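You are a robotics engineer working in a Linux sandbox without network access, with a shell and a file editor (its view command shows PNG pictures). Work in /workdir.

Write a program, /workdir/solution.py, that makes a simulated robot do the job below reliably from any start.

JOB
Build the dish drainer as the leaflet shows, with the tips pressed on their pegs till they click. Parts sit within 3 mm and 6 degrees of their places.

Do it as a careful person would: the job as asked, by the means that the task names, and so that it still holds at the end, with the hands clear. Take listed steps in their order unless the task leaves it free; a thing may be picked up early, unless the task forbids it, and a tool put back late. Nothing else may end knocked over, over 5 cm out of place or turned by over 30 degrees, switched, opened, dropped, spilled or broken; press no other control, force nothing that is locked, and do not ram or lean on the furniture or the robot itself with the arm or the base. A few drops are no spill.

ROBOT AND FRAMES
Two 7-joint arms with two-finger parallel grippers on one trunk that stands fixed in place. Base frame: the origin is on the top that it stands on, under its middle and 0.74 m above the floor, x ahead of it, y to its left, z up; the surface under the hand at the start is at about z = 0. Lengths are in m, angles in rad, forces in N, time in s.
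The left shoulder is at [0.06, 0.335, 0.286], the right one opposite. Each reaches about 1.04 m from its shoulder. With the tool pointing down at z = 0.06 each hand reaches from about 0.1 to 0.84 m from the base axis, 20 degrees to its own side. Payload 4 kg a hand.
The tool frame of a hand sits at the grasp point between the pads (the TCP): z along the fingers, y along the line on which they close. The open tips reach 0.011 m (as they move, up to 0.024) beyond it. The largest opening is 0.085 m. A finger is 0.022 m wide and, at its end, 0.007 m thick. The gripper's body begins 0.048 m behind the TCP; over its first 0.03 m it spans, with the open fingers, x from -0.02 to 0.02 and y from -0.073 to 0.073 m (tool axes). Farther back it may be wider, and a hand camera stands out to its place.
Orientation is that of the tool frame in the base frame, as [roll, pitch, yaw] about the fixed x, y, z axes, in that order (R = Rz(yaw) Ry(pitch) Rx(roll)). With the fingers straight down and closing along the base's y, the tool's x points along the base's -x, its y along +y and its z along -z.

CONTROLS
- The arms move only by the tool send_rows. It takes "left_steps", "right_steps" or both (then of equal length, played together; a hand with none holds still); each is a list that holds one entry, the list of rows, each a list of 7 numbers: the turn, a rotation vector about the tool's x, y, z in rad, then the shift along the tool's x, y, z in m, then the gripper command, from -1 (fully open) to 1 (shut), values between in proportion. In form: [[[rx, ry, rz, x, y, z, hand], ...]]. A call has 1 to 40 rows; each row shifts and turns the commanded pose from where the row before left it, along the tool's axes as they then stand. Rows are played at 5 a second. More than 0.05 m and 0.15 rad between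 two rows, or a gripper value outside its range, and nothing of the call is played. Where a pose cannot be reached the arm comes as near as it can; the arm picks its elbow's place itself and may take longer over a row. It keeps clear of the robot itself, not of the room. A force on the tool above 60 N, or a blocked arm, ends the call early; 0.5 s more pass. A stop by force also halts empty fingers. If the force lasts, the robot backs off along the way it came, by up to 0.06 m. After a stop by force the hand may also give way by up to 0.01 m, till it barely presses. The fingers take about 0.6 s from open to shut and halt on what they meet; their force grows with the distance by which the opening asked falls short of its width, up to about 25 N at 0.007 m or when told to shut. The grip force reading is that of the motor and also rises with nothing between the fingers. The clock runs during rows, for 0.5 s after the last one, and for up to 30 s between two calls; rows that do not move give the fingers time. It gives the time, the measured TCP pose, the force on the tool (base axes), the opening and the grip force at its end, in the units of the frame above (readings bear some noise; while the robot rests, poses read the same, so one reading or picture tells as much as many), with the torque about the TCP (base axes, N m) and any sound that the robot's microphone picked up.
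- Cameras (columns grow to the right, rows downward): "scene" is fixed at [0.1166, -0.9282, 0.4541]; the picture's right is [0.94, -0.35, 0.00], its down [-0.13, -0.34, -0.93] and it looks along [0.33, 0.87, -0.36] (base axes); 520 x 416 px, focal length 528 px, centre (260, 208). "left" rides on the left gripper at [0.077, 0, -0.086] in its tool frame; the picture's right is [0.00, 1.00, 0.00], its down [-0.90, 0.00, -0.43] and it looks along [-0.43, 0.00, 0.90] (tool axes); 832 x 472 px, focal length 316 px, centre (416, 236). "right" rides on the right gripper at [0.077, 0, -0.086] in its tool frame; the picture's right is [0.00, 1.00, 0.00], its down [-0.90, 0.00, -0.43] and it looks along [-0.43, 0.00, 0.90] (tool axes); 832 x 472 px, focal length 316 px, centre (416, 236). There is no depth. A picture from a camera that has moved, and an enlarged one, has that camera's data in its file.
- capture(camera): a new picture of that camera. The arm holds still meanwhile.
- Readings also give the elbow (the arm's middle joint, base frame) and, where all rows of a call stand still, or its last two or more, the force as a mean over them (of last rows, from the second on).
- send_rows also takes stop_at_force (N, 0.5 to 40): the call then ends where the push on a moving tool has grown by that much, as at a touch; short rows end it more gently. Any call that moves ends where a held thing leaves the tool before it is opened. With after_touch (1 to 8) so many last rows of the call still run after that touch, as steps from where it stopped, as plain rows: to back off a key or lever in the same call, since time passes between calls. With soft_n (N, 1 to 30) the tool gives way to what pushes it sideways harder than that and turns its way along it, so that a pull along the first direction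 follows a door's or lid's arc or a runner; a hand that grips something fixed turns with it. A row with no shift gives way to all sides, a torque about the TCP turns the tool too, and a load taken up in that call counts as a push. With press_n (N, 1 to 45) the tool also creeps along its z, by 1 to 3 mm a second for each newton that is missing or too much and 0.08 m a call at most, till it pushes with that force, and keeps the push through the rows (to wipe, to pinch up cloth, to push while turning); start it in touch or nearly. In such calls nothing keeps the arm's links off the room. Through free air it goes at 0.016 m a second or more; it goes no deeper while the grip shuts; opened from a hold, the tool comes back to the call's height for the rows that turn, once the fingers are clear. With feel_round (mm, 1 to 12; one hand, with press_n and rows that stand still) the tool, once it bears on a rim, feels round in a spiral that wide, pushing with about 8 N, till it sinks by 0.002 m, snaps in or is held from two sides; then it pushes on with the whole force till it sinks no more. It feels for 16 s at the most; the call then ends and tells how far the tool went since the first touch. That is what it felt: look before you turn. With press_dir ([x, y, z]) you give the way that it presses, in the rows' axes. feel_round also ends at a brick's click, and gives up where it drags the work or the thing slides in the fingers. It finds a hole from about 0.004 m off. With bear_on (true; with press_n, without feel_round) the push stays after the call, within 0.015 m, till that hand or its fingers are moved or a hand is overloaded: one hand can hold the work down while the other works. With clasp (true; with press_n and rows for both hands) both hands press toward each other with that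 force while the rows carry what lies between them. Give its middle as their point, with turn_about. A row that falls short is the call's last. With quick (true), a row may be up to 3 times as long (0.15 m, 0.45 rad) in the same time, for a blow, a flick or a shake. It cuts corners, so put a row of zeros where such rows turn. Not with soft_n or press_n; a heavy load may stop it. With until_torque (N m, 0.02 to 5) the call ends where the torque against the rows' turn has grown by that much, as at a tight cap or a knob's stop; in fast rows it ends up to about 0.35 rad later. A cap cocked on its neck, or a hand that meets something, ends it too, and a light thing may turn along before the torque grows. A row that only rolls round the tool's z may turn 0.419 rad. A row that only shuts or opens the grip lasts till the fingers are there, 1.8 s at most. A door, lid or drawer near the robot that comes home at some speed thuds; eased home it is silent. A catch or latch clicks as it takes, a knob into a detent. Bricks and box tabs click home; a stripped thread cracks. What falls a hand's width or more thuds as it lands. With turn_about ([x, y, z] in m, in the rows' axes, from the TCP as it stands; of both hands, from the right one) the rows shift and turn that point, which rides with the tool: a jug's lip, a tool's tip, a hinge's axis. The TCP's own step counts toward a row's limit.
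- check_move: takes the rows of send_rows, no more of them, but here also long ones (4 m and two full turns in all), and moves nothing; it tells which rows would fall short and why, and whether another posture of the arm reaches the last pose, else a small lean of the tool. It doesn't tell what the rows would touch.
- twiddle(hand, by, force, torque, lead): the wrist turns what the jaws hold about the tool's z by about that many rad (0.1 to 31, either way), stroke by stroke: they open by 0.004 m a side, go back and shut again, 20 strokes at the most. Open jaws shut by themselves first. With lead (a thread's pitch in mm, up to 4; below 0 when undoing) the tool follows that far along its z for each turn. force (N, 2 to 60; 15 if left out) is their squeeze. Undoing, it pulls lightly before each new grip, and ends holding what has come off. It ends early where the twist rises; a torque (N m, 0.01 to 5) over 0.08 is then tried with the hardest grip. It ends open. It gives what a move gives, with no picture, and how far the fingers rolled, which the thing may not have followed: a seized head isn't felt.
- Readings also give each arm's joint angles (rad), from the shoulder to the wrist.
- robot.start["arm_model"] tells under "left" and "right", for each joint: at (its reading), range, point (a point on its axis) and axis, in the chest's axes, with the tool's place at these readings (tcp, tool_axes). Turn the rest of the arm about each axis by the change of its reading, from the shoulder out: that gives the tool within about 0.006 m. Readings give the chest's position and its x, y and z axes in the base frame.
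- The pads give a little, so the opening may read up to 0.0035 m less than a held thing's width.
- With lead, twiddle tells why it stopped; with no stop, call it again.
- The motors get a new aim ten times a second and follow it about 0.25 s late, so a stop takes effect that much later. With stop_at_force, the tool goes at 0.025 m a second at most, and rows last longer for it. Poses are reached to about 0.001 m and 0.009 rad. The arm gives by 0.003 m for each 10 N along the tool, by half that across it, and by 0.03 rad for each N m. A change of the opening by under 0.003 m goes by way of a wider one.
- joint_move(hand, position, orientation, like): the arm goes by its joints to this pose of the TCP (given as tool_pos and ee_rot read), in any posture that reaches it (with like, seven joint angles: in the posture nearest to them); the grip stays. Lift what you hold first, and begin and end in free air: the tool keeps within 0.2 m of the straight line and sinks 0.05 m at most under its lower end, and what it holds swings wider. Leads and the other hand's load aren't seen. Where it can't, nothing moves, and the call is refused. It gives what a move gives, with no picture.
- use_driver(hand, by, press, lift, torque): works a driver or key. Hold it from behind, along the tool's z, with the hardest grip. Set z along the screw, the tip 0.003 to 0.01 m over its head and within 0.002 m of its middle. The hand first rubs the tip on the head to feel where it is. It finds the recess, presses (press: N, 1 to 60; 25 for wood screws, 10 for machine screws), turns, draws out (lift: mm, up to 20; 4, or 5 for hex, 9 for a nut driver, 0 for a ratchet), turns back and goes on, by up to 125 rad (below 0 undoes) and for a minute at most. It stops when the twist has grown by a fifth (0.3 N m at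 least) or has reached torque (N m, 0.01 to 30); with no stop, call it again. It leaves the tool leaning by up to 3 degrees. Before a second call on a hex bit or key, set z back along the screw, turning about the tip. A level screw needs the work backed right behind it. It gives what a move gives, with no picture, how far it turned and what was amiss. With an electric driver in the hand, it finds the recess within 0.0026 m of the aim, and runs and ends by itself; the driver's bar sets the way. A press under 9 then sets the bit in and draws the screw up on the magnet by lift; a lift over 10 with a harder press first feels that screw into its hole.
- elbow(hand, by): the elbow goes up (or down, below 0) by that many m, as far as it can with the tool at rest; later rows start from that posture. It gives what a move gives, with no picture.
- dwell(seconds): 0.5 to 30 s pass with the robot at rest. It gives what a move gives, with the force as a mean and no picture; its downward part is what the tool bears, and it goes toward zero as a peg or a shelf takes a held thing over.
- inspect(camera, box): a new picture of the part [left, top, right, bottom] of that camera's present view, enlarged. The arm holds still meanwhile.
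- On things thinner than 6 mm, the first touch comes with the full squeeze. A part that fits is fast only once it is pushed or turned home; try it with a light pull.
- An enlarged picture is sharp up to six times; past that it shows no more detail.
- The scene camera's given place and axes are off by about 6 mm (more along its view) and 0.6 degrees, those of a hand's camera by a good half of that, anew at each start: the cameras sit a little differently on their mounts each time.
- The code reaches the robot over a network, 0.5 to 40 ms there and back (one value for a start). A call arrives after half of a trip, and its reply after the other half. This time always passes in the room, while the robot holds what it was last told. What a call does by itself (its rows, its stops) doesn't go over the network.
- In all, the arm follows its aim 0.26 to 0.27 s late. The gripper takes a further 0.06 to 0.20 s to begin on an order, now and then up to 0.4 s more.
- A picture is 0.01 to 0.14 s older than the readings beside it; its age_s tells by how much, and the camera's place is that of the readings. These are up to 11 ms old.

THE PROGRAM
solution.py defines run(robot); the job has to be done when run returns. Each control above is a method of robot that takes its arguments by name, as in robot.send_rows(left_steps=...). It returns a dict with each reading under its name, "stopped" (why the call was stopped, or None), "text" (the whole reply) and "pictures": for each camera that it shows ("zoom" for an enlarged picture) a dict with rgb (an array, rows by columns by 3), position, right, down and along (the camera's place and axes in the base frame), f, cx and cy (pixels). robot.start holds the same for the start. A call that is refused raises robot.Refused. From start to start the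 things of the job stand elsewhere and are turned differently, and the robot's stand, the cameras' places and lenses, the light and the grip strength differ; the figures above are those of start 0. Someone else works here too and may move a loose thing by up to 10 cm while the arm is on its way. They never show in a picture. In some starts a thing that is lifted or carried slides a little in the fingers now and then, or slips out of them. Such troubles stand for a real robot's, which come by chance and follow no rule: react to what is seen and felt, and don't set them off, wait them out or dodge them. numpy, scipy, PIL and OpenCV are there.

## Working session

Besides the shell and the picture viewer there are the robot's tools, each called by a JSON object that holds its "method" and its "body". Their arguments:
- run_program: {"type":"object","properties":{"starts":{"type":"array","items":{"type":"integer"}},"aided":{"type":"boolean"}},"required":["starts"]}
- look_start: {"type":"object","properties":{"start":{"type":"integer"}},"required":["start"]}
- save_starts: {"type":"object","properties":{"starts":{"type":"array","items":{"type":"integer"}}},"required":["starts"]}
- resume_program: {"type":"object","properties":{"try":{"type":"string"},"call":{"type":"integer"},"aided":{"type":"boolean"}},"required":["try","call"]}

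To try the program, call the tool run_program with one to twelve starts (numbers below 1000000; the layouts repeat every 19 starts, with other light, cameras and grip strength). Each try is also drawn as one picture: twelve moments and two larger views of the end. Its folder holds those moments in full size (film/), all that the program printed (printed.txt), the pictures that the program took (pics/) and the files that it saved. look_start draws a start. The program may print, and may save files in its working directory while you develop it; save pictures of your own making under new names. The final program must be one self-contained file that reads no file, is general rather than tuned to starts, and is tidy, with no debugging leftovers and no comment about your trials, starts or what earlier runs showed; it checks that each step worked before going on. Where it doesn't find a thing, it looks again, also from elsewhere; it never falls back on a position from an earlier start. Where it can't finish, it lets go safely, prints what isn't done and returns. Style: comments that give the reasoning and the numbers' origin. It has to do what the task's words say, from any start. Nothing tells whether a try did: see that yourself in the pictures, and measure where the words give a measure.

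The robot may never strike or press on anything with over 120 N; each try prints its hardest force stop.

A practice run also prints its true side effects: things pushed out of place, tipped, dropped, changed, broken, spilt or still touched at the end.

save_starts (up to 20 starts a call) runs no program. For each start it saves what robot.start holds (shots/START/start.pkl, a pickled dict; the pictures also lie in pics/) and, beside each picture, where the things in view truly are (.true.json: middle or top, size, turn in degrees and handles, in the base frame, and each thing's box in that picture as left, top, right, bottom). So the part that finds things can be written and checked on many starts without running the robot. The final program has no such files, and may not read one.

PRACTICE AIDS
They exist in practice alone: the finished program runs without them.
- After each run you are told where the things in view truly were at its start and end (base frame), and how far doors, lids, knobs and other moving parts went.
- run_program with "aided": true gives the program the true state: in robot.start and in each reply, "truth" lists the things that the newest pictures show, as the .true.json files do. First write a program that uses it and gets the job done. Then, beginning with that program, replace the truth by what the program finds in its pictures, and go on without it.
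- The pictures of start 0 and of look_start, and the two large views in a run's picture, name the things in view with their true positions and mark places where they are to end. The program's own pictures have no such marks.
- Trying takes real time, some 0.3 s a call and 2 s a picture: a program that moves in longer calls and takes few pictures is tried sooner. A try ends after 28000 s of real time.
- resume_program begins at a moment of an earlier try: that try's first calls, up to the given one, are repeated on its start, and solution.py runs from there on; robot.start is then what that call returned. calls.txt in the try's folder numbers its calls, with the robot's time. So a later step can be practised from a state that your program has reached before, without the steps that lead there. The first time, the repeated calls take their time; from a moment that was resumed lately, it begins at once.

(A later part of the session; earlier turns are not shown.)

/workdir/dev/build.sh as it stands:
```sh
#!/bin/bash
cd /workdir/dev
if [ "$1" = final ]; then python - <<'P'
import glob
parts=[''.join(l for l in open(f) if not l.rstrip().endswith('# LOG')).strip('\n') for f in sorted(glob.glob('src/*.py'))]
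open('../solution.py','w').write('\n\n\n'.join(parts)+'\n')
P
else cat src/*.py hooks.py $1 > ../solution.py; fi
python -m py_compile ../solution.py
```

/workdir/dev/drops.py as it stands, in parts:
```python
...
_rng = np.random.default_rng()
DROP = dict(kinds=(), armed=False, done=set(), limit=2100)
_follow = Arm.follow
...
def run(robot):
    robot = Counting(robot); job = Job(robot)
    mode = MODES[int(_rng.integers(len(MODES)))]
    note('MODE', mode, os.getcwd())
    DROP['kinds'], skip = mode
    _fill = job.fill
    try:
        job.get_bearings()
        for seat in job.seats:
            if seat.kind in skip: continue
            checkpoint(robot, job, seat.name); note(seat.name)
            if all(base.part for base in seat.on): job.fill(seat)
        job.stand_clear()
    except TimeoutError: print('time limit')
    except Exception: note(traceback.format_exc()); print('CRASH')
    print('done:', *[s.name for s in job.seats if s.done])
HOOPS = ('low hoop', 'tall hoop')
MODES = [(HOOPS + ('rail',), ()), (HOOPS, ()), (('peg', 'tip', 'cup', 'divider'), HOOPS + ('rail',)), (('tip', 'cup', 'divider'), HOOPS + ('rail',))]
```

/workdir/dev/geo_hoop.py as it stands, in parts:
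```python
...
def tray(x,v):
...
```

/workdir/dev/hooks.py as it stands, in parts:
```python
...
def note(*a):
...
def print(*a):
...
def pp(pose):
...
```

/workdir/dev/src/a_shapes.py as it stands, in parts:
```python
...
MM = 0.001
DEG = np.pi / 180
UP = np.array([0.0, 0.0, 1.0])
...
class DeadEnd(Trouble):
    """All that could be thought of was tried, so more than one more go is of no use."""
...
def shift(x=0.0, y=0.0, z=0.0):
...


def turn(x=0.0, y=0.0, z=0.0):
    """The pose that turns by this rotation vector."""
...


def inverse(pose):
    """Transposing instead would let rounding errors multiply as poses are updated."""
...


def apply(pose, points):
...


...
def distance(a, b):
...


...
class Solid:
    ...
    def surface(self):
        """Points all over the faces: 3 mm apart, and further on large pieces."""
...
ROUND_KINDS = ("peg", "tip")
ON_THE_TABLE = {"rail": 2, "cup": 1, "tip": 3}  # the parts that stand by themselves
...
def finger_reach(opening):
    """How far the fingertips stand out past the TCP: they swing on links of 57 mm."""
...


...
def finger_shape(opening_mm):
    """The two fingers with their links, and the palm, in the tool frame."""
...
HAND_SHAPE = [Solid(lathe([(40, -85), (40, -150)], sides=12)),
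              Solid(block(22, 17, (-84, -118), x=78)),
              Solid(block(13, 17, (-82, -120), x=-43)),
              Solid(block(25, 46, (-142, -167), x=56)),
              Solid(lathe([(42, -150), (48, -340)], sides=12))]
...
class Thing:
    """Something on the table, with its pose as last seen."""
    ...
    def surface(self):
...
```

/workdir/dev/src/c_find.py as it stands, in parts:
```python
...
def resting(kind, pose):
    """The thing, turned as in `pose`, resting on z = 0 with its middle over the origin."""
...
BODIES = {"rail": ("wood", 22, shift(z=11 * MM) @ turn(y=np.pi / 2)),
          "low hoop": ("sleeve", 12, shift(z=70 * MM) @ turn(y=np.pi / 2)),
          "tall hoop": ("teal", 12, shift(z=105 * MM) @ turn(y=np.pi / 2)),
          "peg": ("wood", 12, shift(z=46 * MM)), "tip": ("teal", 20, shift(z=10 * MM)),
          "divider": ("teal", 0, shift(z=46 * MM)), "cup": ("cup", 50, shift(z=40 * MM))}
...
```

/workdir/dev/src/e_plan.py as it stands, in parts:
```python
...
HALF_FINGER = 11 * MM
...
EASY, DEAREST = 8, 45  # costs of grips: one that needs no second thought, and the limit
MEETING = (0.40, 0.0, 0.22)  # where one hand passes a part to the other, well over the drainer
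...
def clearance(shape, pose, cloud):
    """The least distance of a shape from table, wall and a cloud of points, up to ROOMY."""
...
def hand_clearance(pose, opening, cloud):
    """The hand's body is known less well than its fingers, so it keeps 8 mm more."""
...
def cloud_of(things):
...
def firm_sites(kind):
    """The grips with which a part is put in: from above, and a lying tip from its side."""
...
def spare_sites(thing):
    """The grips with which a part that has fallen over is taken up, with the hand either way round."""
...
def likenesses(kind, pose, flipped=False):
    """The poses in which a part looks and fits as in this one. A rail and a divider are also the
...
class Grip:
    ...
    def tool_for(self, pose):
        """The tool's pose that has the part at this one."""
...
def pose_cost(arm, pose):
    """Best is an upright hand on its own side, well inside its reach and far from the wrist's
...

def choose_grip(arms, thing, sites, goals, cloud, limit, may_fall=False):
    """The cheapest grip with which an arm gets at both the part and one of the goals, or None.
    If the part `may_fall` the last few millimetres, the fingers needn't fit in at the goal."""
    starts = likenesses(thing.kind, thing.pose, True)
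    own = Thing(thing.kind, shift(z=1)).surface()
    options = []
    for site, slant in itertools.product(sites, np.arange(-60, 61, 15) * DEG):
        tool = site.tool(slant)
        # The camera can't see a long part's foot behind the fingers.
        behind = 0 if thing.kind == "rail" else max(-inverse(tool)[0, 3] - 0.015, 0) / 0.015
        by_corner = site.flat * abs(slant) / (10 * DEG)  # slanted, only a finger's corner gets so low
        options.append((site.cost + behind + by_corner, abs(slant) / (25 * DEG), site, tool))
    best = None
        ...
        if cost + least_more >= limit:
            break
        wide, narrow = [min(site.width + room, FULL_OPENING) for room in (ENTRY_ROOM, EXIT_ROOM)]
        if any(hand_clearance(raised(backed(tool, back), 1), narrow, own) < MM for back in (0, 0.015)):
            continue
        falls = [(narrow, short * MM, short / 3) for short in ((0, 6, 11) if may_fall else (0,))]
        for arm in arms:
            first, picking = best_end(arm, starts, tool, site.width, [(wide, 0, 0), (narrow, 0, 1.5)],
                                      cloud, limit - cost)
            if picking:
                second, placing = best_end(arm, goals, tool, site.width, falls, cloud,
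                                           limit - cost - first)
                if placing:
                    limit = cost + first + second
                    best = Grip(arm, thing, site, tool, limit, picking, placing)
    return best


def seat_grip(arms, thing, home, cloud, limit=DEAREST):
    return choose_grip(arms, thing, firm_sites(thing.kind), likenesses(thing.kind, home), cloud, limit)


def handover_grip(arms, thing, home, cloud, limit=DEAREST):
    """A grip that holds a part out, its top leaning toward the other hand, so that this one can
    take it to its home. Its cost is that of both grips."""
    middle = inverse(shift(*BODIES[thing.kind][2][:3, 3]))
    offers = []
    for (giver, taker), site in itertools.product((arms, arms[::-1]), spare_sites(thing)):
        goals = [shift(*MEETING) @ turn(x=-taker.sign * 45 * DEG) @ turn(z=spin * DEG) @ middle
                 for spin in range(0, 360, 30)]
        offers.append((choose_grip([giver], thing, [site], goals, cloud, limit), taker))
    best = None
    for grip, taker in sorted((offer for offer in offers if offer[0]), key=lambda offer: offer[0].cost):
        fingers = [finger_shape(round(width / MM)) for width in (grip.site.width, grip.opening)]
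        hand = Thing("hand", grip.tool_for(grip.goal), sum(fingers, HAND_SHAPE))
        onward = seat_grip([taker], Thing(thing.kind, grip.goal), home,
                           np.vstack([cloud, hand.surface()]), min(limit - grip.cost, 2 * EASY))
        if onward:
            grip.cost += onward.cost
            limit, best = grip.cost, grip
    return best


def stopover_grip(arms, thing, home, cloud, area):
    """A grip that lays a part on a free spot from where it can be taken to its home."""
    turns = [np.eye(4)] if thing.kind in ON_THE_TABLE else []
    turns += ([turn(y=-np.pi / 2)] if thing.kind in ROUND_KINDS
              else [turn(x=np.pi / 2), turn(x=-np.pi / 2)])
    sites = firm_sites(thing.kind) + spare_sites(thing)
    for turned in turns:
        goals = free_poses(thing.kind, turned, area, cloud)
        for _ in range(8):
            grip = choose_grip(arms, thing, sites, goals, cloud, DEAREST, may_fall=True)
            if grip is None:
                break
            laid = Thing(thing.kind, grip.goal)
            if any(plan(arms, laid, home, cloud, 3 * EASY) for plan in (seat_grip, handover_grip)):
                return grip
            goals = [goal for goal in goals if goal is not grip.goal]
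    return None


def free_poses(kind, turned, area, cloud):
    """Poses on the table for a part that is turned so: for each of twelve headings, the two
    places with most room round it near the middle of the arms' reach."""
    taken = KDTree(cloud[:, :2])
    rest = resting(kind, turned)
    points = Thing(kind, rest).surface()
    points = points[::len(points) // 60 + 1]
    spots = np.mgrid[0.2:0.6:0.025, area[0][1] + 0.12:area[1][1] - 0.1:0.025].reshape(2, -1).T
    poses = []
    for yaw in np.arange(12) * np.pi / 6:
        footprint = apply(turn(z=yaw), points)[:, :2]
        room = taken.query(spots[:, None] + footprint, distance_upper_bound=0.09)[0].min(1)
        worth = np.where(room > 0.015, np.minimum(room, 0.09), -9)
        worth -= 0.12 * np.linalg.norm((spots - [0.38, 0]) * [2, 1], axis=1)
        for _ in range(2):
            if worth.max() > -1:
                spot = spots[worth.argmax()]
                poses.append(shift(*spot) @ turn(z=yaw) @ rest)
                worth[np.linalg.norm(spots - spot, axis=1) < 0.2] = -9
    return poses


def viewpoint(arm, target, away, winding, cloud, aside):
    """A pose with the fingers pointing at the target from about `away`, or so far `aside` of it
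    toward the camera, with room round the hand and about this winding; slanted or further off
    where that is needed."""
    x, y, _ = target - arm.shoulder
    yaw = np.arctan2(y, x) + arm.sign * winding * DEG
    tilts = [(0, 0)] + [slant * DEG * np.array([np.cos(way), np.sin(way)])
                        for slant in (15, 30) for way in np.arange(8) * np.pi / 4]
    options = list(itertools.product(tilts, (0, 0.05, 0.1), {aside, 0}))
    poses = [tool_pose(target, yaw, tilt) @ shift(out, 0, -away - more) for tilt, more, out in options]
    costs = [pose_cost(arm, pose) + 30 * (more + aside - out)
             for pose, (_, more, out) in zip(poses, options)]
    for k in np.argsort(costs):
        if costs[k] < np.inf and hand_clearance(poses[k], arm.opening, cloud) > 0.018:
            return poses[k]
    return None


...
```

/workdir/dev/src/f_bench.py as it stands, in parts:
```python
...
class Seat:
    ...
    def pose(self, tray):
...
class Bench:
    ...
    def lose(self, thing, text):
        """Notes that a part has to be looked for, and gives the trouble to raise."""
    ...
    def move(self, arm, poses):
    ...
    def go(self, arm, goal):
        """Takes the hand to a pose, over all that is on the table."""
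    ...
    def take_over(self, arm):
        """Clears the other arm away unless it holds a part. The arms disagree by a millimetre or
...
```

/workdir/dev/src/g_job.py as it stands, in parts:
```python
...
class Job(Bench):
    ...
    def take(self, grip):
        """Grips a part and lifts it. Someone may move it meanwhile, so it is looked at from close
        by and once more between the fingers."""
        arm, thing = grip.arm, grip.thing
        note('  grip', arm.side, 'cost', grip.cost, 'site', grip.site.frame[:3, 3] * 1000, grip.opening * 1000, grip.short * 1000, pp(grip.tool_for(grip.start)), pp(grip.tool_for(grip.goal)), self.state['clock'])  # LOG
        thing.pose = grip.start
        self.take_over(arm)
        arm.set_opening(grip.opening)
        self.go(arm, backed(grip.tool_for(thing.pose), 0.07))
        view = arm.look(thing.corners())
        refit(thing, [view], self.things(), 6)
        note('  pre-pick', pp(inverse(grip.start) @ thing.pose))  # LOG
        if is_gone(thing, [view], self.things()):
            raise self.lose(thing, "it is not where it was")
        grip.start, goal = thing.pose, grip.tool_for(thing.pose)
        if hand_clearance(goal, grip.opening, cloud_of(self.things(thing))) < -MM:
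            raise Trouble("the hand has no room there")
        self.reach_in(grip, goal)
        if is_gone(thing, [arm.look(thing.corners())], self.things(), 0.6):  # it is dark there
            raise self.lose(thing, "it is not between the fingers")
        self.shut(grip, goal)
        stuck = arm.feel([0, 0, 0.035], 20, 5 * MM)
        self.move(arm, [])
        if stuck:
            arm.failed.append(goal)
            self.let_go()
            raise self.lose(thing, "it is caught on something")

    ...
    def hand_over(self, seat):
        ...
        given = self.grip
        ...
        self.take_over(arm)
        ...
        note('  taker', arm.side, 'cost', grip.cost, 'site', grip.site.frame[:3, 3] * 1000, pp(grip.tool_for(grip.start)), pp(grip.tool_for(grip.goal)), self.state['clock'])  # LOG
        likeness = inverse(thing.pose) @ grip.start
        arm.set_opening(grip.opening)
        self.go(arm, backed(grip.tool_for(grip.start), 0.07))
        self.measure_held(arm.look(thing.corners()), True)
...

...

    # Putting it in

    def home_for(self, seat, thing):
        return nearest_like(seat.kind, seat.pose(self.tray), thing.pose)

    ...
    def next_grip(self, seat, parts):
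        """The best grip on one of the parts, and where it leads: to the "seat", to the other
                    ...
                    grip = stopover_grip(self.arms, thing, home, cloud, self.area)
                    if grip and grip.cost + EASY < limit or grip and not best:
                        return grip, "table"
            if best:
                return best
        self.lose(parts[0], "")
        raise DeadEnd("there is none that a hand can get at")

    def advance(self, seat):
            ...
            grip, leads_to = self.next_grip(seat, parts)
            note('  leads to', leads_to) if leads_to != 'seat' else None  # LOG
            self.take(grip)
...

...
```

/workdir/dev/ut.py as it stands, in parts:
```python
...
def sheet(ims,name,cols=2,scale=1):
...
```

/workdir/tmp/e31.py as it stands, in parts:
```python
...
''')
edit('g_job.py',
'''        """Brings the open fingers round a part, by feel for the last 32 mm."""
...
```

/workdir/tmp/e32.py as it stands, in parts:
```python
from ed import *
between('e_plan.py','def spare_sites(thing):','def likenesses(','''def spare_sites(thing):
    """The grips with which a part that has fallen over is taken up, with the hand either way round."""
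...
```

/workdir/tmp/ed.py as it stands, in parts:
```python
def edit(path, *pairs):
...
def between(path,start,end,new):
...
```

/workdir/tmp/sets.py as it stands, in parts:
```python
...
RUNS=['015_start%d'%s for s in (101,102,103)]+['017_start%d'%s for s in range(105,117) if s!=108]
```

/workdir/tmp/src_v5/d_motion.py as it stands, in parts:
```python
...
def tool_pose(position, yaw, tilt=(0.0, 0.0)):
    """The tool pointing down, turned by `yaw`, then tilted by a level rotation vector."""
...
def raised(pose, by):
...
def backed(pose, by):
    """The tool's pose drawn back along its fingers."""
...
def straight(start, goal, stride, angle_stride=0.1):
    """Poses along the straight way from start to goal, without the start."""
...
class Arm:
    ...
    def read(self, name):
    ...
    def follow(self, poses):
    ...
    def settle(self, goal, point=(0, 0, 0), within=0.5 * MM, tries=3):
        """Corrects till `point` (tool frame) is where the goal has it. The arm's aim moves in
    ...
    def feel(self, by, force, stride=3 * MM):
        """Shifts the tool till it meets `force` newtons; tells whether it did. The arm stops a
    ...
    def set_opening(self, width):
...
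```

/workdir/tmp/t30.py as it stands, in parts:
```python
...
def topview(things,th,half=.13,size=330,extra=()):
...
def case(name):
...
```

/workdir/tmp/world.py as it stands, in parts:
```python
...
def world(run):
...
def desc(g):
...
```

View /workdir/tmp/b.png

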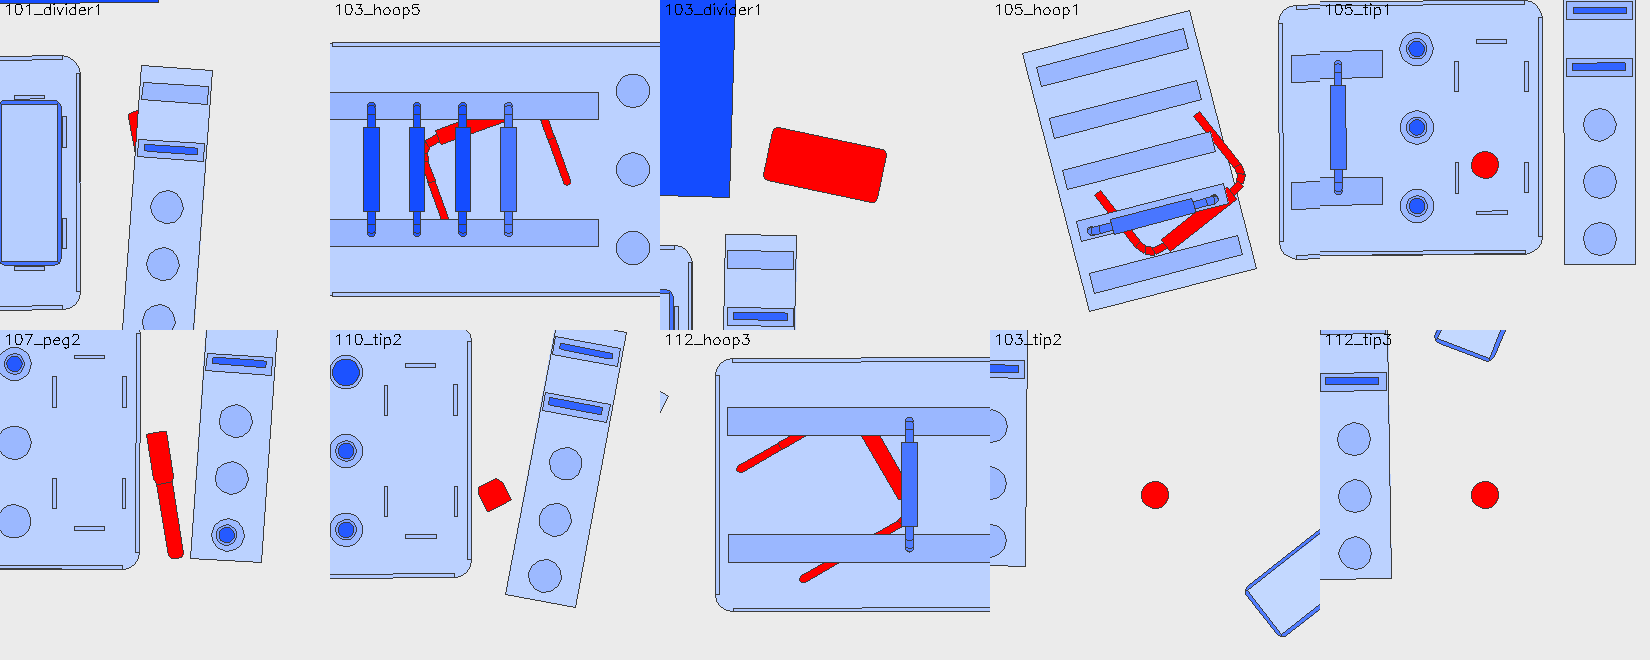

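```bash
cd /workdir/tmp; cat > t31.py <<'P'
from t30 import *
from world import world,desc,RUNS
name=sys.argv[1]; seatname,things,th=case(name)
job=world([x for x in RUNS if x.endswith(name[:3])][0]); print(pp(job.tray.pose))
cloud=cloud_of(things); cup=[t for t in things if t.kind=='cup'][0]
home=cup.pose@[s for s in job.seats if s.name==seatname][0].offset
for arm in job.arms: print(arm.side,desc(seat_grip([arm],Thing('divider',shift(.4,0,.2)),home,cloud)),desc(seat_grip([arm],Thing('divider',shift(.4,0,.2)@turn(x=-arm.sign*45*DEG)),home,cloud)))
print('hand',desc(handover_grip(job.arms,th,home,cloud)))
goals=free_poses('divider',turn(x=np.pi/2),job.area,cloud); print([(g[:2,3]*1000).round().tolist() for g in goals])
for k in range(4):
    g=choose_grip(job.arms,th,spare_sites(th),goals,cloud,DEAREST,True); print(desc(g),pp(g.goal).round(), desc(handover_grip(job.arms,Thing('divider',g.goal),home,cloud)))
    goals=[x for x in goals if x is not g.goal]
P
python t31.py 103_divider1
```

```text
[364.8398 -20.4886   0.0736   0.      -0.     -89.9903]
left l c1.7 site[0, 0, 80] op16 sh0 sl 0/0 l c6.1 site[0, 0, 80] op16 sh0 sl 45/0
right r c0.3 site[0, 0, 80] op16 sh0 sl 0/0 r c4.7 site[0, 0, 80] op16 sh0 sl 45/0
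hand None
[[375.0, -379.0], [575.0, -329.0], [352.0, -386.0], [552.0, -336.0], [335.0, -402.0], [535.0, -352.0], [329.0, -400.0], [529.0, -375.0], [335.0, -448.0], [535.0, -398.0], [352.0, -465.0], [552.0, -415.0], [375.0, -471.0], [575.0, -421.0], [398.0, -465.0], [598.0, -415.0], [415.0, -448.0], [615.0, -398.0], [421.0, -400.0], [621.0, -375.0], [415.0, -402.0], [615.0, -352.0], [398.0, -386.0], [598.0, -336.0]]
r c3.8 site[0, 0, 40] op54 sh0 sl 0/0 [ 575. -329.    2.   90.    0.    0.] None
r c3.9 site[0, 0, 40] op54 sh0 sl 0/0 [ 375. -379.    2.   90.    0.    0.] l c33.3 site[0, 0, 58] op54 sh0 sl 30/15
r c3.9 site[0, 0, 40] op54 sh0 sl 0/0 [ 398. -386.    2.   90.    0.  -30.] None
r c3.9 site[0, 0, 40] op54 sh0 sl 0/0 [ 598. -336.    2.   90.    0.  -30.] None
```

```bash
cd /workdir/tmp; cat > t32.py <<'P'
from t30 import *
from world import world,desc,RUNS
name=sys.argv[1]; seatname,things,th=case(name)
job=world([x for x in RUNS if x.endswith(name[:3])][0])
cloud=cloud_of(things); cup=[t for t in things if t.kind=='cup'][0]
home=cup.pose@[s for s in job.seats if s.name==seatname][0].offset
middle = inverse(shift(*BODIES[th.kind][2][:3, 3]))
for giver,taker in (job.arms,job.arms[::-1]):
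  for site in spare_sites(th)[:4]:
    goals = [shift(*MEETING) @ turn(x=-taker.sign * 45 * DEG) @ turn(z=spin * DEG) @ middle for spin in range(0, 360, 30)]
    g=choose_grip([giver],th,[site],goals,cloud,45)
    if not g: print(giver.side,None); continue
    fingers = [finger_shape(round(width / MM)) for width in (g.site.width, g.opening)]
    hand = Thing("hand", g.tool_for(g.goal), sum(fingers, HAND_SHAPE))
    print(desc(g),pp(g.tool_for(g.goal)).round(),'|',desc(seat_grip([taker],Thing(th.kind,g.goal),home,np.vstack([cloud,hand.surface()]))),'|',desc(seat_grip([taker],Thing(th.kind,g.goal),home,cloud)))
P
python t32.py 103_divider1
```

```text
left None
left None
left None
left None
r c4.8 site[0, 0, 40] op54 sh0 sl 0/45 [ 400.  -18.  229. -180.   45.  -90.] | None | l c6.1 site[0, 0, 80] op16 sh0 sl 45/0
r c6.1 site[0, 0, 40] op54 sh0 sl 0/44 [400. -18. 229. 180. -45.  90.] | None | l c6.1 site[0, 0, 80] op16 sh0 sl 45/0
r c5.9 site[0, 0, 18] op54 sh0 sl 0/45 [ 400.  -33.  214. -180.   45.  -90.] | None | l c6.1 site[0, 0, 80] op16 sh0 sl 45/0
r c5.6 site[0, 0, 18] op54 sh0 sl 0/44 [400. -33. 214. 180. -45.  90.] | None | l c6.1 site[0, 0, 80] op16 sh0 sl 45/0
```

```bash
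cd /workdir/tmp; cat >> t32.py <<'P'
g2=seat_grip([taker],Thing(th.kind,g.goal),home,cloud); t=g2.tool_for(g2.start); print(pp(t).round(),pp(g.goal).round(),pp(g2.start).round())
for s in hand.shape:
    c=apply(hand.pose,s.surface); print((s.centre*1000).round(),[round(hand_clearance(p,.016,c)*1000) for p in (t,raised(t,.02),raised(t,.05),backed(t,.04))])
P
python t32.py 103_divider1 | tail -21
```

```text
r c5.6 site[0, 0, 18] op54 sh0 sl 0/44 [400. -33. 214. 180. -45.  90.] | None | l c6.1 site[0, 0, 80] op16 sh0 sl 45/0
[400.  31. 251. 135.   0.   0.] [400. -33. 187.  45.   0. 180.] [400. -33. 187.  45.   0. 180.]
[   0.    0. -118.] [22, 22, 22, 22]
[  78.    0. -101.] [22, 22, 22, 22]
[ -43.    0. -101.] [22, 22, 22, 22]
[  56.    0. -155.] [22, 22, 22, 22]
[   0.    0. -245.] [22, 22, 22, 22]
[  0. -28.   0.] [22, 22, 22, 22]
[ 0. 28.  0.] [22, 22, 22, 22]
[  0. -20. -50.] [22, 22, 22, 22]
[  0.  20. -50.] [22, 22, 22, 22]
[  0. -50. -52.] [22, 22, 22, 22]
[  0.  50. -52.] [22, 22, 22, 22]
[  0.   0. -68.] [22, 22, 22, 22]
[  0. -34.  -2.] [22, 22, 22, 22]
[ 0. 34. -2.] [22, 22, 22, 22]
[  0. -23. -51.] [22, 22, 22, 22]
[  0.  23. -51.] [22, 22, 22, 22]
[  0. -53. -55.] [22, 22, 22, 22]
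[  0.  53. -55.] [22, 22, 22, 22]
[  0.   0. -68.] [22, 22, 22, 22]
```

```bash
cd /workdir/tmp; cat > e33.py <<'P'
from ed import *
edit('e_plan.py',
'''def choose_grip(arms, thing, sites, goals, cloud, limit, may_fall=False):
    """The cheapest grip with which an arm gets at both the part and one of the goals, or None.
    If the part `may_fall` the last few millimetres, the fingers needn't fit in at the goal."""
    starts = likenesses(thing.kind, thing.pose, True)
''','''def choose_grip(arms, thing, sites, goals, cloud, limit, may_fall=False, giver=None):
    """The cheapest grip with which an arm gets at both the part and one of the goals, or None.
    If the part `may_fall` the last few millimetres, the fingers needn't fit in at the goal. A
    `giver` is the other hand, which holds the part till it is taken."""
    starts = likenesses(thing.kind, thing.pose, True)
    at_start = np.vstack([cloud, giver.surface()]) if giver else cloud
''',
'''                                      cloud, limit - cost)
''','''                                      at_start, limit - cost)
''',
'''def seat_grip(arms, thing, home, cloud, limit=DEAREST):
    return choose_grip(arms, thing, firm_sites(thing.kind), likenesses(thing.kind, home), cloud, limit)
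''','''def seat_grip(arms, thing, home, cloud, limit=DEAREST, giver=None):
    return choose_grip(arms, thing, firm_sites(thing.kind), likenesses(thing.kind, home), cloud,
                       limit, giver=giver)
''',
'''        onward = seat_grip([taker], Thing(thing.kind, grip.goal), home,
                           np.vstack([cloud, hand.surface()]), min(limit - grip.cost, 2 * EASY))
''','''        onward = seat_grip([taker], Thing(thing.kind, grip.goal), home, cloud,
                           min(limit - grip.cost, 2 * EASY), hand)
''')
between('e_plan.py','def stopover_grip(','def viewpoint(','''def stopover_grip(arms, thing, home, cloud, area):
    """A grip that lays a part on a free spot, best where it can then be taken to its home. Its
    cost is that of all the grips."""
    turns = [np.eye(4)] if thing.kind in ON_THE_TABLE else []
    turns += ([turn(y=-np.pi / 2)] if thing.kind in ROUND_KINDS
              else [turn(x=np.pi / 2), turn(x=-np.pi / 2)])
    if thing.kind == "tip":  # one that stands on its head topples once it leans by over 42 degrees
        turns.append(turn(y=-120 * DEG))
    sites = firm_sites(thing.kind) + spare_sites(thing)
    best = None
    for turned in turns:
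        goals = free_poses(thing.kind, turned, area, cloud)
        for _ in range(6):
            grip = choose_grip(arms, thing, sites, goals, cloud, DEAREST, may_fall=True)
            if grip is None:
                break
            laid = Thing(thing.kind, grip.goal)
            onward = (seat_grip(arms, laid, home, cloud, 2 * EASY)
                      or handover_grip(arms, laid, home, cloud, 3 * EASY))
            grip.cost += onward.cost if onward else DEAREST
            if best is None or grip.cost < best.cost:
                best = grip
            if best.cost < 3 * EASY:
                return best
            goals = [goal for goal in goals if goal is not grip.goal]
    return best


def free_poses(kind, turned, area, cloud):
    """Poses on the table for a part that is turned so: for each of twelve headings, three places
    with room round it, near the middle of the arms' reach."""
    taken = KDTree(cloud[:, :2])
    rest = resting(kind, turned)
    points = Thing(kind, rest).surface()
    points = points[::len(points) // 60 + 1]
    spots = np.mgrid[0.2:0.6:0.025, area[0][1] + 0.12:area[1][1] - 0.1:0.025].reshape(2, -1).T
    poses = []
    for yaw in np.arange(12) * np.pi / 6:
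        footprint = apply(turn(z=yaw), points)[:, :2]
        room = taken.query(spots[:, None] + footprint, distance_upper_bound=0.07)[0].min(1)
        worth = np.where(room > 0.015, np.minimum(room, 0.07), -9)
        worth -= 0.12 * np.linalg.norm((spots - [0.38, 0]) * [2, 1], axis=1)
        for _ in range(3):
            if worth.max() > -1:
                spot = spots[worth.argmax()]
                poses.append(shift(*spot) @ turn(z=yaw) @ rest)
                worth[np.linalg.norm(spots - spot, axis=1) < 0.18] = -9
    return poses


def shove_for(arms, thing, cloud):
    """A stroke of the shut fingers that pushes a part out of a spot where they can't get round
    it. Gives the arm and the tool's first and last pose, or None."""
    own, aim = thing.surface(), apply(thing.pose, BODIES[thing.kind][2][:3, 3])
    cloud = cloud[np.linalg.norm(cloud[:, :2] - aim[:2], axis=1) < 0.4]
    walls = KDTree(cloud[cloud[:, 2] > own[:, 2].min() + 2 * MM, :2])
    strokes = []
    for bearing in np.arange(0, 360, 5) * DEG:
        way = turn(z=bearing)[:3, 0]
        for length in np.arange(0.01, 0.16, 0.01):
            # A part that only grazes something slides along it.
            if clearance(thing.shape, shift(*way * length + 3 * MM * UP) @ thing.pose, cloud) < -3 * MM:
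                break
            room = min(walls.query((aim + way * length)[:2])[0], 0.06)
            if length > 0.025:
                strokes.append((room - 0.1 * length, bearing, length))
    with_part = np.vstack([cloud, own])
    for _, bearing, length in sorted(strokes, reverse=True):
        along = shift(*aim[:2]) @ turn(z=bearing)
        ahead = apply(inverse(along), own)
        ahead = ahead[np.abs(ahead[:, 1]) < HALF_FINGER]
        low, high = ahead[:, 2].min(), ahead[:, 2].max()
        height = low + max(0.2 * (high - low), 1.5 * MM) + finger_reach(0)
        for arm, yaw in itertools.product(arms, (90, -90, 0, 180)):
            first, last = [along @ tool_pose([ahead[:, 0].min() + x, 0, height], yaw * DEG)
                           for x in (-0.017, length - 0.011)]
            checks = ([(raised(first, up), with_part) for up in (0, 0.02, 0.05, 0.09)]
                      + [(pose, cloud) for pose in straight(first, last, 0.015)]
                      + [(raised(last, up), cloud) for up in (0.02, 0.05, 0.09)])
            if max(pose_cost(arm, first), pose_cost(arm, last)) < EASY / 2 \\
                    and all(hand_clearance(pose, 0, points) > MM for pose, points in checks):
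                return arm, first, last
    return None


''')
edit('g_job.py',
'''        self.take_over(arm)
        grip = seat_grip([arm], thing, seat.pose(self.tray), cloud_of(self.things(thing)))
''','''        grip = seat_grip([arm], thing, seat.pose(self.tray), cloud_of(self.things(thing)),
                         giver=given.arm.hand())
''',
'''        likeness = inverse(thing.pose) @ grip.start
''','''        likeness = inverse(thing.pose) @ grip.start
        self.take_over(arm)
''',
'''                    if grip and grip.cost + EASY < limit or grip and not best:
''','''                    if grip and (grip.cost < limit or not best):
''',
'''        self.lose(parts[0], "")
        raise DeadEnd("there is none that a hand can get at")
''','''        return None, None
''',
'''            note('  leads to', leads_to) if''','''            if grip is None:
                return self.shove(parts[-1])
            note('  leads to', leads_to) if''',
'''    # Putting it in

''','''    def shove(self, thing):
        """Pushes a part that no hand can get round to where it has more room."""
        stroke = shove_for(self.arms, thing, cloud_of(self.things(thing)))
        if stroke is None:
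            self.lose(thing, "")
            raise DeadEnd("there is none that a hand can get at")
        arm, first, last = stroke
        note('  shove !!', arm.side, pp(first), pp(last))  # LOG
        self.take_over(arm)
        arm.set_opening(0)
        self.go(arm, raised(first, 0.09))
        self.lose(thing, "")
        if not arm.feel([0, 0, -0.05], 4, 5 * MM):
            arm.settle(raised(first, 0.04))
            # Only a touch tells the floor's height well enough to get hold of a flat divider.
            arm.feel([0, 0, -0.044], 2, 1.5 * MM)
            arm.follow([raised(arm.pose, 1.5 * MM)])
        if distance(arm.pose, first) < 5 * MM:
            arm.feel((last - first)[:3, 3], 4)
            arm.follow([shift(*(first - last)[:3, 3] * 2 * MM / distance(first, last)) @ arm.pose])
        else:
            arm.failed.append(first)
        note('  shoved to', pp(arm.pose), arm.read('force'))  # LOG
        self.move(arm, straight(arm.pose, raised(arm.pose, 0.13), 0.015))

    # Putting it in

''')
P
python e33.py; cat > t33.py <<'P'
from t30 import *
from world import world,desc,RUNS
ims=[]
for name in sys.argv[1:]:
    seatname,things,th=case(name)
    job=world([x for x in RUNS if x.endswith(name[:3])][0]); job.is_out=lambda a:False
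    job.things=lambda but=None:[t for t in things if t is not but]
    seat=[s for s in job.seats if s.name==seatname][0]
    for s in job.seats:
        if s is seat: break
        s.part=Thing(s.kind,s.pose(job.tray))
    t0=time.time(); out=[]; extra=[]; im=None; th0=Thing(th.kind,th.pose)
    for k in range(4):
        g,d=job.next_grip(seat,[th])
        if g is None:
            st=shove_for(job.arms,th,cloud_of(things))
            if st is None: out.append('NONE'); break
            out.append('shove %s %d'%(st[0].side,distance(st[1],st[2])*1000)); extra+=[Thing('f',p,finger_shape(0)[:2]) for p in st[1:]]
            by=(st[2]-st[1])[:3,3]; th.pose=shift(*by*(1-.006/np.linalg.norm(by)))@th.pose; continue
        out.append(d+' '+desc(g))
        if d!='table': break
        th.pose=g.goal
        if th.kind=='tip' and th.pose[2,2]<-.3: th.pose=shift(*th.middle()[:2])@turn(z=np.arctan2(th.pose[1,2],th.pose[0,2]))@resting('tip',turn(y=np.pi/2))
    print(name,round(time.time()-t0),*out,sep='|',flush=True); ims.append(topview(things,th0,.17,extra=extra))
sheet(ims,'c'+sys.argv[1],5)
P
python t33.py 107_peg2 110_tip2 105_tip1  > o1.txt & python t33.py 103_divider1 103_tip2 112_tip3 112_divider2 110_peg1 > o2.txt; wait; cat o1.txt o2.txt
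```

```text
107_peg2|17|shove left 36|table l c14.1 site[0, 0, 85] op24 sh0 sl 14/15|hand l c5.7 site[0, 0, 52] op24 sh0 sl 0/45
110_tip2|59|table r c31.4 site[0, 0, 10] op27 sh6 sl 14/64|seat r c10.6 site[0, 0, 9] op33 sh0 sl 30/59
105_tip1|38|table r c19.1 site[0, 0, 7] op33 sh0 sl 45/15|seat r c9.1 site[0, 0, 9] op33 sh0 sl 45/44
103_divider1|3|hand r c10.9 site[0, 0, 40] op54 sh0 sl 0/45
103_tip2|114|table r c19.2 site[0, 0, 7] op33 sh0 sl 45/15|table r c20.7 site[0, 0, 9] op33 sh0 sl 15/15|table r c19.2 site[0, 0, 9] op33 sh11 sl 30/60|seat l c2.2 site[0, 0, 12] op33 sh0 sl 15/14
112_tip3|17|table r c22.9 site[0, 0, 7] op33 sh11 sl 45/45|seat l c11.9 site[0, 0, 9] op33 sh0 sl 30/60
112_divider2|4|hand r c10.6 site[0, 0, 40] op54 sh0 sl 0/45
110_peg1|6|hand r c11.9 site[0, 0, 52] op19 sh0 sl 29/15
```

```bash
cd /workdir; grep -n "def shove" dev/src/*.py; dev/build.sh && echo built; wc -l solution.py
```

```text
dev/src/e_plan.py:281:def shove_for(arms, thing, cloud):
dev/src/g_job.py:151:    def shove(self, thing):
built
2452 solution.py
```

```bash
cd /workdir; python - <<'P'
s=open('dev/drops.py').read()
s=s.replace("mode = MODES[int(_rng.integers(len(MODES)))]","import re; mode = MODES[int(re.findall(r'\\d+', os.getcwd())[-1]) % len(MODES)]")
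s=s[:s.index('MODES = [(')]+"MODES = [(HOOPS, ()), (('peg', 'tip'), HOOPS + ('rail',)), (('cup', 'divider'), HOOPS + ('rail',))]\n"
s=s.replace('limit=2100','limit=2300')
open('dev/drops.py','w').write(s)
P
grep -h MODE runs/020_start129/log.txt; dev/build.sh drops.py && echo ok
```

```text
MODE (('low hoop', 'tall hoop', 'rail'), ()) /workdir/runs/020_start129
ok
```

{"method": "run_program", "body": {"starts": [135,136,137,138,139,140]}}

```text
start 135: the program ran to its end; ended at 1819 s after 943 calls; force stops 0; side effects: none; picture: runs/021_start135/film.png
truly, at the start (base frame, m): drainer rail middle [0.186, 0.156, 0.011], turned 69.0 degrees; drainer rail middle [0.156, -0.121, 0.011], turned -72.0 degrees; tall plate hoop middle [0.454, 0.335, 0.064], turned -88.0 degrees; tall plate hoop middle [0.412, 0.334, 0.064], turned -88.0 degrees; tall plate hoop middle [0.496, 0.336, 0.064], turned -88.0 degrees; low plate hoop middle [0.369, 0.333, 0.046], turned -88.0 degrees; low plate hoop middle [0.327, 0.332, 0.046], turned -88.0 degrees; glass peg middle [0.337, -0.21, 0.058], turned 90.0 degrees; glass peg middle [0.382, -0.21, 0.058], turned 90.0 degrees; glass peg middle [0.427, -0.21, 0.058], turned 90.0 degrees; cutlery cup middle [0.378, -0.407, 0.04], turned 52.0 degrees; cup divider middle [0.472, -0.21, 0.054], turned -90.0 degrees; cup divider middle [0.516, -0.21, 0.054], turned -90.0 degrees; peg tip middle [0.159, -0.288, 0.01], turned 69.0 degrees; peg tip middle [0.408, -0.278, 0.01], turned -35.0 degrees; peg tip middle [0.497, -0.305, 0.01], turned -126.0 degrees
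truly, at the end (base frame, m): drainer rail middle [0.366, 0.088, 0.019], turned 90.0 degrees; drainer rail middle [0.465, 0.089, 0.019], turned -90.0 degrees; tall plate hoop middle [0.415, 0.085, 0.064], turned 1.0 degrees; tall plate hoop middle [0.408, 0.338, 0.064], turned -88.0 degrees; tall plate hoop middle [0.415, 0.124, 0.064], turned -179.0 degrees; low plate hoop middle [0.369, 0.333, 0.046], turned -88.0 degrees; low plate hoop middle [0.416, 0.052, 0.046], turned -179.0 degrees; glass peg middle [0.353, -0.046, 0.058], turned 105.0 degrees; glass peg middle [0.415, -0.046, 0.058], turned 120.0 degrees; glass peg middle [0.477, -0.046, 0.058], turned 105.0 degrees; cutlery cup middle [0.416, -0.104, 0.048], turned 90.0 degrees; cup divider middle [0.437, -0.103, 0.058], turned -90.0 degrees; cup divider middle [0.395, -0.103, 0.058], turned -90.0 degrees; peg tip middle [0.353, -0.046, 0.105], turned -157.0 degrees; peg tip middle [0.477, -0.046, 0.105], turned -5.0 degrees; peg tip middle [0.415, -0.046, 0.105], turned -50.0 degrees
hoop 4: it slipped out of the fingers
hoop 3: it slipped out of the fingers
hoop 2: it slipped out of the fingers
hoop 1: it is not where it was
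hoop 1: the tall hoop that is missing was not found
hoop 1: the tall hoop that is missing was not found
hoop 5: the fingers met something on their way to it
hoop 5: the fingers met something on their way to it
hoop 5: the fingers met something on their way to it
hoop 5: the fingers met something on their way to it
hoop 5: the fingers met something on their way to it
hoop 5: the fingers met something on their way to it
hoop 5: the fingers met something on their way to it
hoop 5: the fingers met something on their way to it
hoop 5: the fingers met something on their way to it
hoop 5: the fingers met something on their way to it
done: rail 1 rail 2 hoop 4 hoop 3 hoop 2 peg 1 peg 2 peg 3 tip 1 tip 2 tip 3 cup divider 1 divider 2

start 136: the program ran to its end; ended at 1012 s after 591 calls; force stops 0; side effects: none; picture: runs/021_start136/film.png
truly, at the start (base frame, m): drainer rail middle [0.152, 0.129, 0.011], turned -130.0 degrees; drainer rail middle [0.152, -0.2, 0.011], turned -83.0 degrees; tall plate hoop middle [0.473, 0.349, 0.064], turned -84.0 degrees; tall plate hoop middle [0.431, 0.345, 0.064], turned -84.0 degrees; tall plate hoop middle [0.514, 0.354, 0.064], turned -84.0 degrees; low plate hoop middle [0.388, 0.341, 0.046], turned -84.0 degrees; low plate hoop middle [0.346, 0.336, 0.046], turned -84.0 degrees; glass peg middle [0.381, -0.246, 0.058], turned 101.0 degrees; glass peg middle [0.425, -0.237, 0.058], turned 101.0 degrees; glass peg middle [0.469, -0.228, 0.058], turned 101.0 degrees; cutlery cup middle [0.36, -0.356, 0.04], turned -107.0 degrees; cup divider middle [0.514, -0.219, 0.054], turned -79.0 degrees; cup divider middle [0.557, -0.21, 0.054], turned -79.0 degrees; peg tip middle [0.236, -0.234, 0.01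], turned -76.0 degrees; peg tip middle [0.253, -0.396, 0.01], turned 167.0 degrees; peg tip middle [0.597, -0.332, 0.01], turned 139.0 degrees
truly, at the end (base frame, m): drainer rail middle [0.152, 0.129, 0.011], turned -130.0 degrees; drainer rail middle [0.152, -0.2, 0.011], turned -83.0 degrees; tall plate hoop middle [0.473, 0.349, 0.064], turned -84.0 degrees; tall plate hoop middle [0.431, 0.345, 0.064], turned -84.0 degrees; tall plate hoop middle [0.514, 0.354, 0.064], turned -84.0 degrees; low plate hoop middle [0.388, 0.341, 0.046], turned -84.0 degrees; low plate hoop middle [0.346, 0.336, 0.046], turned -84.0 degrees; glass peg middle [0.353, -0.046, 0.058], turned 26.0 degrees; glass peg middle [0.415, -0.046, 0.058], turned 60.0 degrees; glass peg middle [0.477, -0.046, 0.058], turned 57.0 degrees; cutlery cup middle [0.415, -0.105, 0.048], turned -90.0 degrees; cup divider middle [0.437, -0.105, 0.058], turned -90.0 degrees; cup divider middle [0.394, -0.104, 0.058], turned -90.0 degrees; peg tip middle [0.415, -0.046, 0.105], turned -60.0 degrees; peg tip middle [0.353, -0.046, 0.105], turned -75.0 degrees; peg tip middle [0.477, -0.046, 0.105], turned 177.0 degrees
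peg 1: it slipped out of the fingers
peg 2: it slipped out of the fingers
peg 3: it slipped out of the fingers
tip 1: it slipped out of the fingers
tip 2: it slipped out of the fingers
tip 2: the fingers met something on their way to it
tip 3: it slipped out of the fingers
done: peg 1 peg 2 peg 3 tip 1 tip 2 tip 3 cup divider 1 divider 2

start 137: the program ran to its end; ended at 1013 s after 575 calls; force stops 0; side effects: none; picture: runs/021_start137/film.png
truly, at the start (base frame, m): drainer rail middle [0.195, 0.141, 0.011], turned 31.0 degrees; drainer rail middle [0.194, -0.133, 0.011], turned -49.0 degrees; tall plate hoop middle [0.493, 0.273, 0.064], turned -81.0 degrees; tall plate hoop middle [0.452, 0.266, 0.064], turned -81.0 degrees; tall plate hoop middle [0.535, 0.279, 0.064], turned -81.0 degrees; low plate hoop middle [0.409, 0.26, 0.046], turned -81.0 degrees; low plate hoop middle [0.367, 0.253, 0.046], turned -81.0 degrees; glass peg middle [0.316, -0.343, 0.058], turned 104.0 degrees; glass peg middle [0.36, -0.332, 0.058], turned 104.0 degrees; glass peg middle [0.404, -0.321, 0.058], turned 104.0 degrees; cutlery cup middle [0.404, -0.463, 0.04], turned 163.0 degrees; cup divider middle [0.447, -0.31, 0.054], turned -76.0 degrees; cup divider middle [0.49, -0.3, 0.054], turned -76.0 degrees; peg tip middle [0.574, -0.409, 0.01], turned 73.0 degrees; peg tip middle [0.638, -0.377, 0.01], turned 13.0 degrees; peg tip middle [0.301, -0.569, 0.01], turned 62.0 degrees
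truly, at the end (base frame, m): drainer rail middle [0.195, 0.141, 0.011], turned 31.0 degrees; drainer rail middle [0.194, -0.133, 0.011], turned -49.0 degrees; tall plate hoop middle [0.493, 0.273, 0.064], turned -81.0 degrees; tall plate hoop middle [0.452, 0.266, 0.064], turned -81.0 degrees; tall plate hoop middle [0.535, 0.279, 0.064], turned -81.0 degrees; low plate hoop middle [0.409, 0.26, 0.046], turned -81.0 degrees; low plate hoop middle [0.367, 0.253, 0.046], turned -81.0 degrees; glass peg middle [0.353, -0.146, 0.058], turned 136.0 degrees; glass peg middle [0.415, -0.146, 0.058], turned 135.0 degrees; glass peg middle [0.477, -0.146, 0.058], turned 135.0 degrees; cutlery cup middle [0.416, -0.206, 0.048], turned -90.0 degrees; cup divider middle [0.437, -0.207, 0.058], turned 90.0 degrees; cup divider middle [0.395, -0.206, 0.058], turned 90.0 degrees; peg tip middle [0.415, -0.146, 0.105], turned 117.0 degrees; peg tip middle [0.353, -0.146, 0.105], turned 43.0 degrees; peg tip middle [0.477, -0.146, 0.105], turned 136.0 degrees
cup: it slipped out of the fingers
divider 1: it slipped out of the fingers
divider 1: it does not go in
divider 2: it slipped out of the fingers
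done: peg 1 peg 2 peg 3 tip 1 tip 2 tip 3 cup divider 1 divider 2

start 138: the program ran to its end; ended at 1397 s after 778 calls; force stops 0; side effects: none; picture: runs/021_start138/film.png
truly, at the start (base frame, m): drainer rail middle [0.112, 0.029, 0.011], turned 108.0 degrees; drainer rail middle [0.214, 0.034, 0.011], turned -83.0 degrees; tall plate hoop middle [0.436, 0.381, 0.064], turned -72.0 degrees; tall plate hoop middle [0.396, 0.368, 0.064], turned -72.0 degrees; tall plate hoop middle [0.476, 0.394, 0.064], turned -72.0 degrees; low plate hoop middle [0.355, 0.354, 0.046], turned -72.0 degrees; low plate hoop middle [0.315, 0.341, 0.046], turned -72.0 degrees; glass peg middle [0.28, -0.196, 0.058], turned 91.0 degrees; glass peg middle [0.325, -0.195, 0.058], turned 91.0 degrees; glass peg middle [0.37, -0.194, 0.058], turned 91.0 degrees; cutlery cup middle [0.359, -0.352, 0.04], turned -147.0 degrees; cup divider middle [0.416, -0.194, 0.054], turned -89.0 degrees; cup divider middle [0.46, -0.193, 0.054], turned -89.0 degrees; peg tip middle [0.196, -0.416, 0.01], turned -123.0 degrees; peg tip middle [0.511, -0.299, 0.01], turned 132.0 degrees; peg tip middle [0.271, -0.316, 0.01], turned -81.0 degrees
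truly, at the end (base frame, m): drainer rail middle [0.364, 0.087, 0.019], turned 90.0 degrees; drainer rail middle [0.464, 0.088, 0.019], turned -90.0 degrees; tall plate hoop middle [0.415, 0.12, 0.064], turned -179.0 degrees; tall plate hoop middle [0.415, 0.158, 0.064], turned -179.0 degrees; tall plate hoop middle [0.414, 0.084, 0.064], turned 1.0 degrees; low plate hoop middle [0.415, 0.016, 0.046], turned 1.0 degrees; low plate hoop middle [0.414, 0.051, 0.046], turned 0.0 degrees; glass peg middle [0.352, -0.046, 0.058], turned 105.0 degrees; glass peg middle [0.414, -0.046, 0.058], turned 105.0 degrees; glass peg middle [0.475, -0.046, 0.058], turned 88.0 degrees; cutlery cup middle [0.415, -0.104, 0.048], turned 90.0 degrees; cup divider middle [0.435, -0.103, 0.058], turned -90.0 degrees; cup divider middle [0.394, -0.103, 0.058], turned -90.0 degrees; peg tip middle [0.414, -0.046, 0.105], turned 42.0 degrees; peg tip middle [0.475, -0.047, 0.105], turned 176.0 degrees; peg tip middle [0.352, -0.046, 0.105], turned -22.0 degrees
hoop 4: it slipped out of the fingers
hoop 3: it slipped out of the fingers
hoop 2: it slipped out of the fingers
hoop 1: it slipped out of the fingers
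hoop 5: it slipped out of the fingers
done: rail 1 rail 2 hoop 4 hoop 3 hoop 2 hoop 1 hoop 5 peg 1 peg 2 peg 3 tip 1 tip 2 tip 3 cup divider 1 divider 2

start 139: the program ran to its end; ended at 2017 s after 1058 calls; force stops 0; side effects: dd cup is still touched; picture: runs/021_start139/film.png
truly, at the start (base frame, m): drainer rail middle [0.222, 0.22, 0.011], turned -83.0 degrees; drainer rail middle [0.148, -0.094, 0.011], turned -83.0 degrees; tall plate hoop middle [0.468, 0.317, 0.064], turned -80.0 degrees; tall plate hoop middle [0.426, 0.31, 0.064], turned -80.0 degrees; tall plate hoop middle [0.509, 0.325, 0.064], turned -80.0 degrees; low plate hoop middle [0.383, 0.302, 0.046], turned -80.0 degrees; low plate hoop middle [0.342, 0.295, 0.046], turned -80.0 degrees; glass peg middle [0.306, -0.207, 0.058], turned 86.0 degrees; glass peg middle [0.351, -0.21, 0.058], turned 86.0 degrees; glass peg middle [0.396, -0.213, 0.058], turned 86.0 degrees; cutlery cup middle [0.606, -0.277, 0.04], turned 103.0 degrees; cup divider middle [0.441, -0.217, 0.054], turned -94.0 degrees; cup divider middle [0.485, -0.22, 0.054], turned -94.0 degrees; peg tip middle [0.489, -0.369, 0.01], turned 105.0 degrees; peg tip middle [0.428, -0.345, 0.01], turned 146.0 degrees; peg tip middle [0.162, -0.27, 0.01], turned -40.0 degrees
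truly, at the end (base frame, m): drainer rail middle [0.222, 0.22, 0.011], turned -83.0 degrees; drainer rail middle [0.148, -0.094, 0.011], turned -83.0 degrees; tall plate hoop middle [0.468, 0.317, 0.064], turned -80.0 degrees; tall plate hoop middle [0.426, 0.31, 0.064], turned -80.0 degrees; tall plate hoop middle [0.509, 0.325, 0.064], turned -80.0 degrees; low plate hoop middle [0.383, 0.302, 0.046], turned -80.0 degrees; low plate hoop middle [0.342, 0.295, 0.046], turned -80.0 degrees; glass peg middle [0.305, -0.208, 0.058], turned 79.0 degrees; glass peg middle [0.412, -0.058, 0.058], turned -55.0 degrees; glass peg middle [0.474, -0.058, 0.058], turned -167.0 degrees; cutlery cup middle [0.412, -0.117, 0.09], turned 94.0 degrees; cup divider middle [0.44, -0.217, 0.054], turned -94.0 degrees; cup divider middle [0.484, -0.22, 0.054], turned -94.0 degrees; peg tip middle [0.495, -0.125, 0.019], turned -112.0 degrees; peg tip middle [0.474, -0.058, 0.105], turned 160.0 degrees; peg tip middle [0.469, -0.1, 0.018], turned 156.0 degrees
peg 1: it slipped out of the fingers
peg 2: it slipped out of the fingers
peg 3: it slipped out of the fingers
peg 3: the peg that is missing was not found
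peg 3: joint_move was refused: it found no way there; nothing moved
peg 3: the peg that is missing was not found
tip 1: it slipped out of the fingers
tip 2: it slipped out of the fingers
tip 2: there is none that a hand can get at
tip 2: there is none that a hand can get at
cup: it does not go in
cup: it does not go in
cup: it does not go in
time limit
done: peg 1 peg 2 tip 1

start 140: the program ran to its end; ended at 747 s after 429 calls; force stops 0; side effects: none; picture: runs/021_start140/film.png
truly, at the start (base frame, m): drainer rail middle [0.184, 0.173, 0.011], turned 16.0 degrees; drainer rail middle [0.172, -0.043, 0.011], turned 135.0 degrees; tall plate hoop middle [0.351, 0.334, 0.064], turned -87.0 degrees; tall plate hoop middle [0.309, 0.332, 0.064], turned -87.0 degrees; tall plate hoop middle [0.392, 0.336, 0.064], turned -87.0 degrees; low plate hoop middle [0.265, 0.33, 0.046], turned -87.0 degrees; low plate hoop middle [0.223, 0.327, 0.046], turned -87.0 degrees; glass peg middle [0.319, -0.232, 0.058], turned 96.0 degrees; glass peg middle [0.364, -0.227, 0.058], turned 96.0 degrees; glass peg middle [0.409, -0.222, 0.058], turned 96.0 degrees; cutlery cup middle [0.508, -0.401, 0.04], turned -142.0 degrees; cup divider middle [0.454, -0.218, 0.054], turned -84.0 degrees; cup divider middle [0.497, -0.213, 0.054], turned -84.0 degrees; peg tip middle [0.223, -0.213, 0.01], turned -40.0 degrees; peg tip middle [0.224, -0.324, 0.01], turned 98.0 degrees; peg tip middle [0.62, -0.235, 0.01], turned 70.0 degrees
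truly, at the end (base frame, m): drainer rail middle [0.184, 0.173, 0.011], turned 16.0 degrees; drainer rail middle [0.172, -0.043, 0.011], turned 135.0 degrees; tall plate hoop middle [0.351, 0.334, 0.064], turned -87.0 degrees; tall plate hoop middle [0.309, 0.332, 0.064], turned -87.0 degrees; tall plate hoop middle [0.392, 0.336, 0.064], turned -87.0 degrees; low plate hoop middle [0.265, 0.33, 0.046], turned -87.0 degrees; low plate hoop middle [0.223, 0.327, 0.046], turned -87.0 degrees; glass peg middle [0.353, -0.046, 0.058], turned 123.0 degrees; glass peg middle [0.477, -0.046, 0.058], turned 107.0 degrees; glass peg middle [0.415, -0.046, 0.058], turned 124.0 degrees; cutlery cup middle [0.415, -0.104, 0.048], turned -90.0 degrees; cup divider middle [0.394, -0.103, 0.058], turned -90.0 degrees; cup divider middle [0.436, -0.104, 0.058], turned -90.0 degrees; peg tip middle [0.415, -0.046, 0.105], turned 74.0 degrees; peg tip middle [0.353, -0.046, 0.105], turned -127.0 degrees; peg tip middle [0.477, -0.046, 0.105], turned 84.0 degrees
cup: it slipped out of the fingers
divider 1: it slipped out of the fingers
divider 2: it is not where it was
divider 2: it slipped out of the fingers
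done: peg 1 peg 2 peg 3 tip 1 tip 2 tip 3 cup divider 1 divider 2
```

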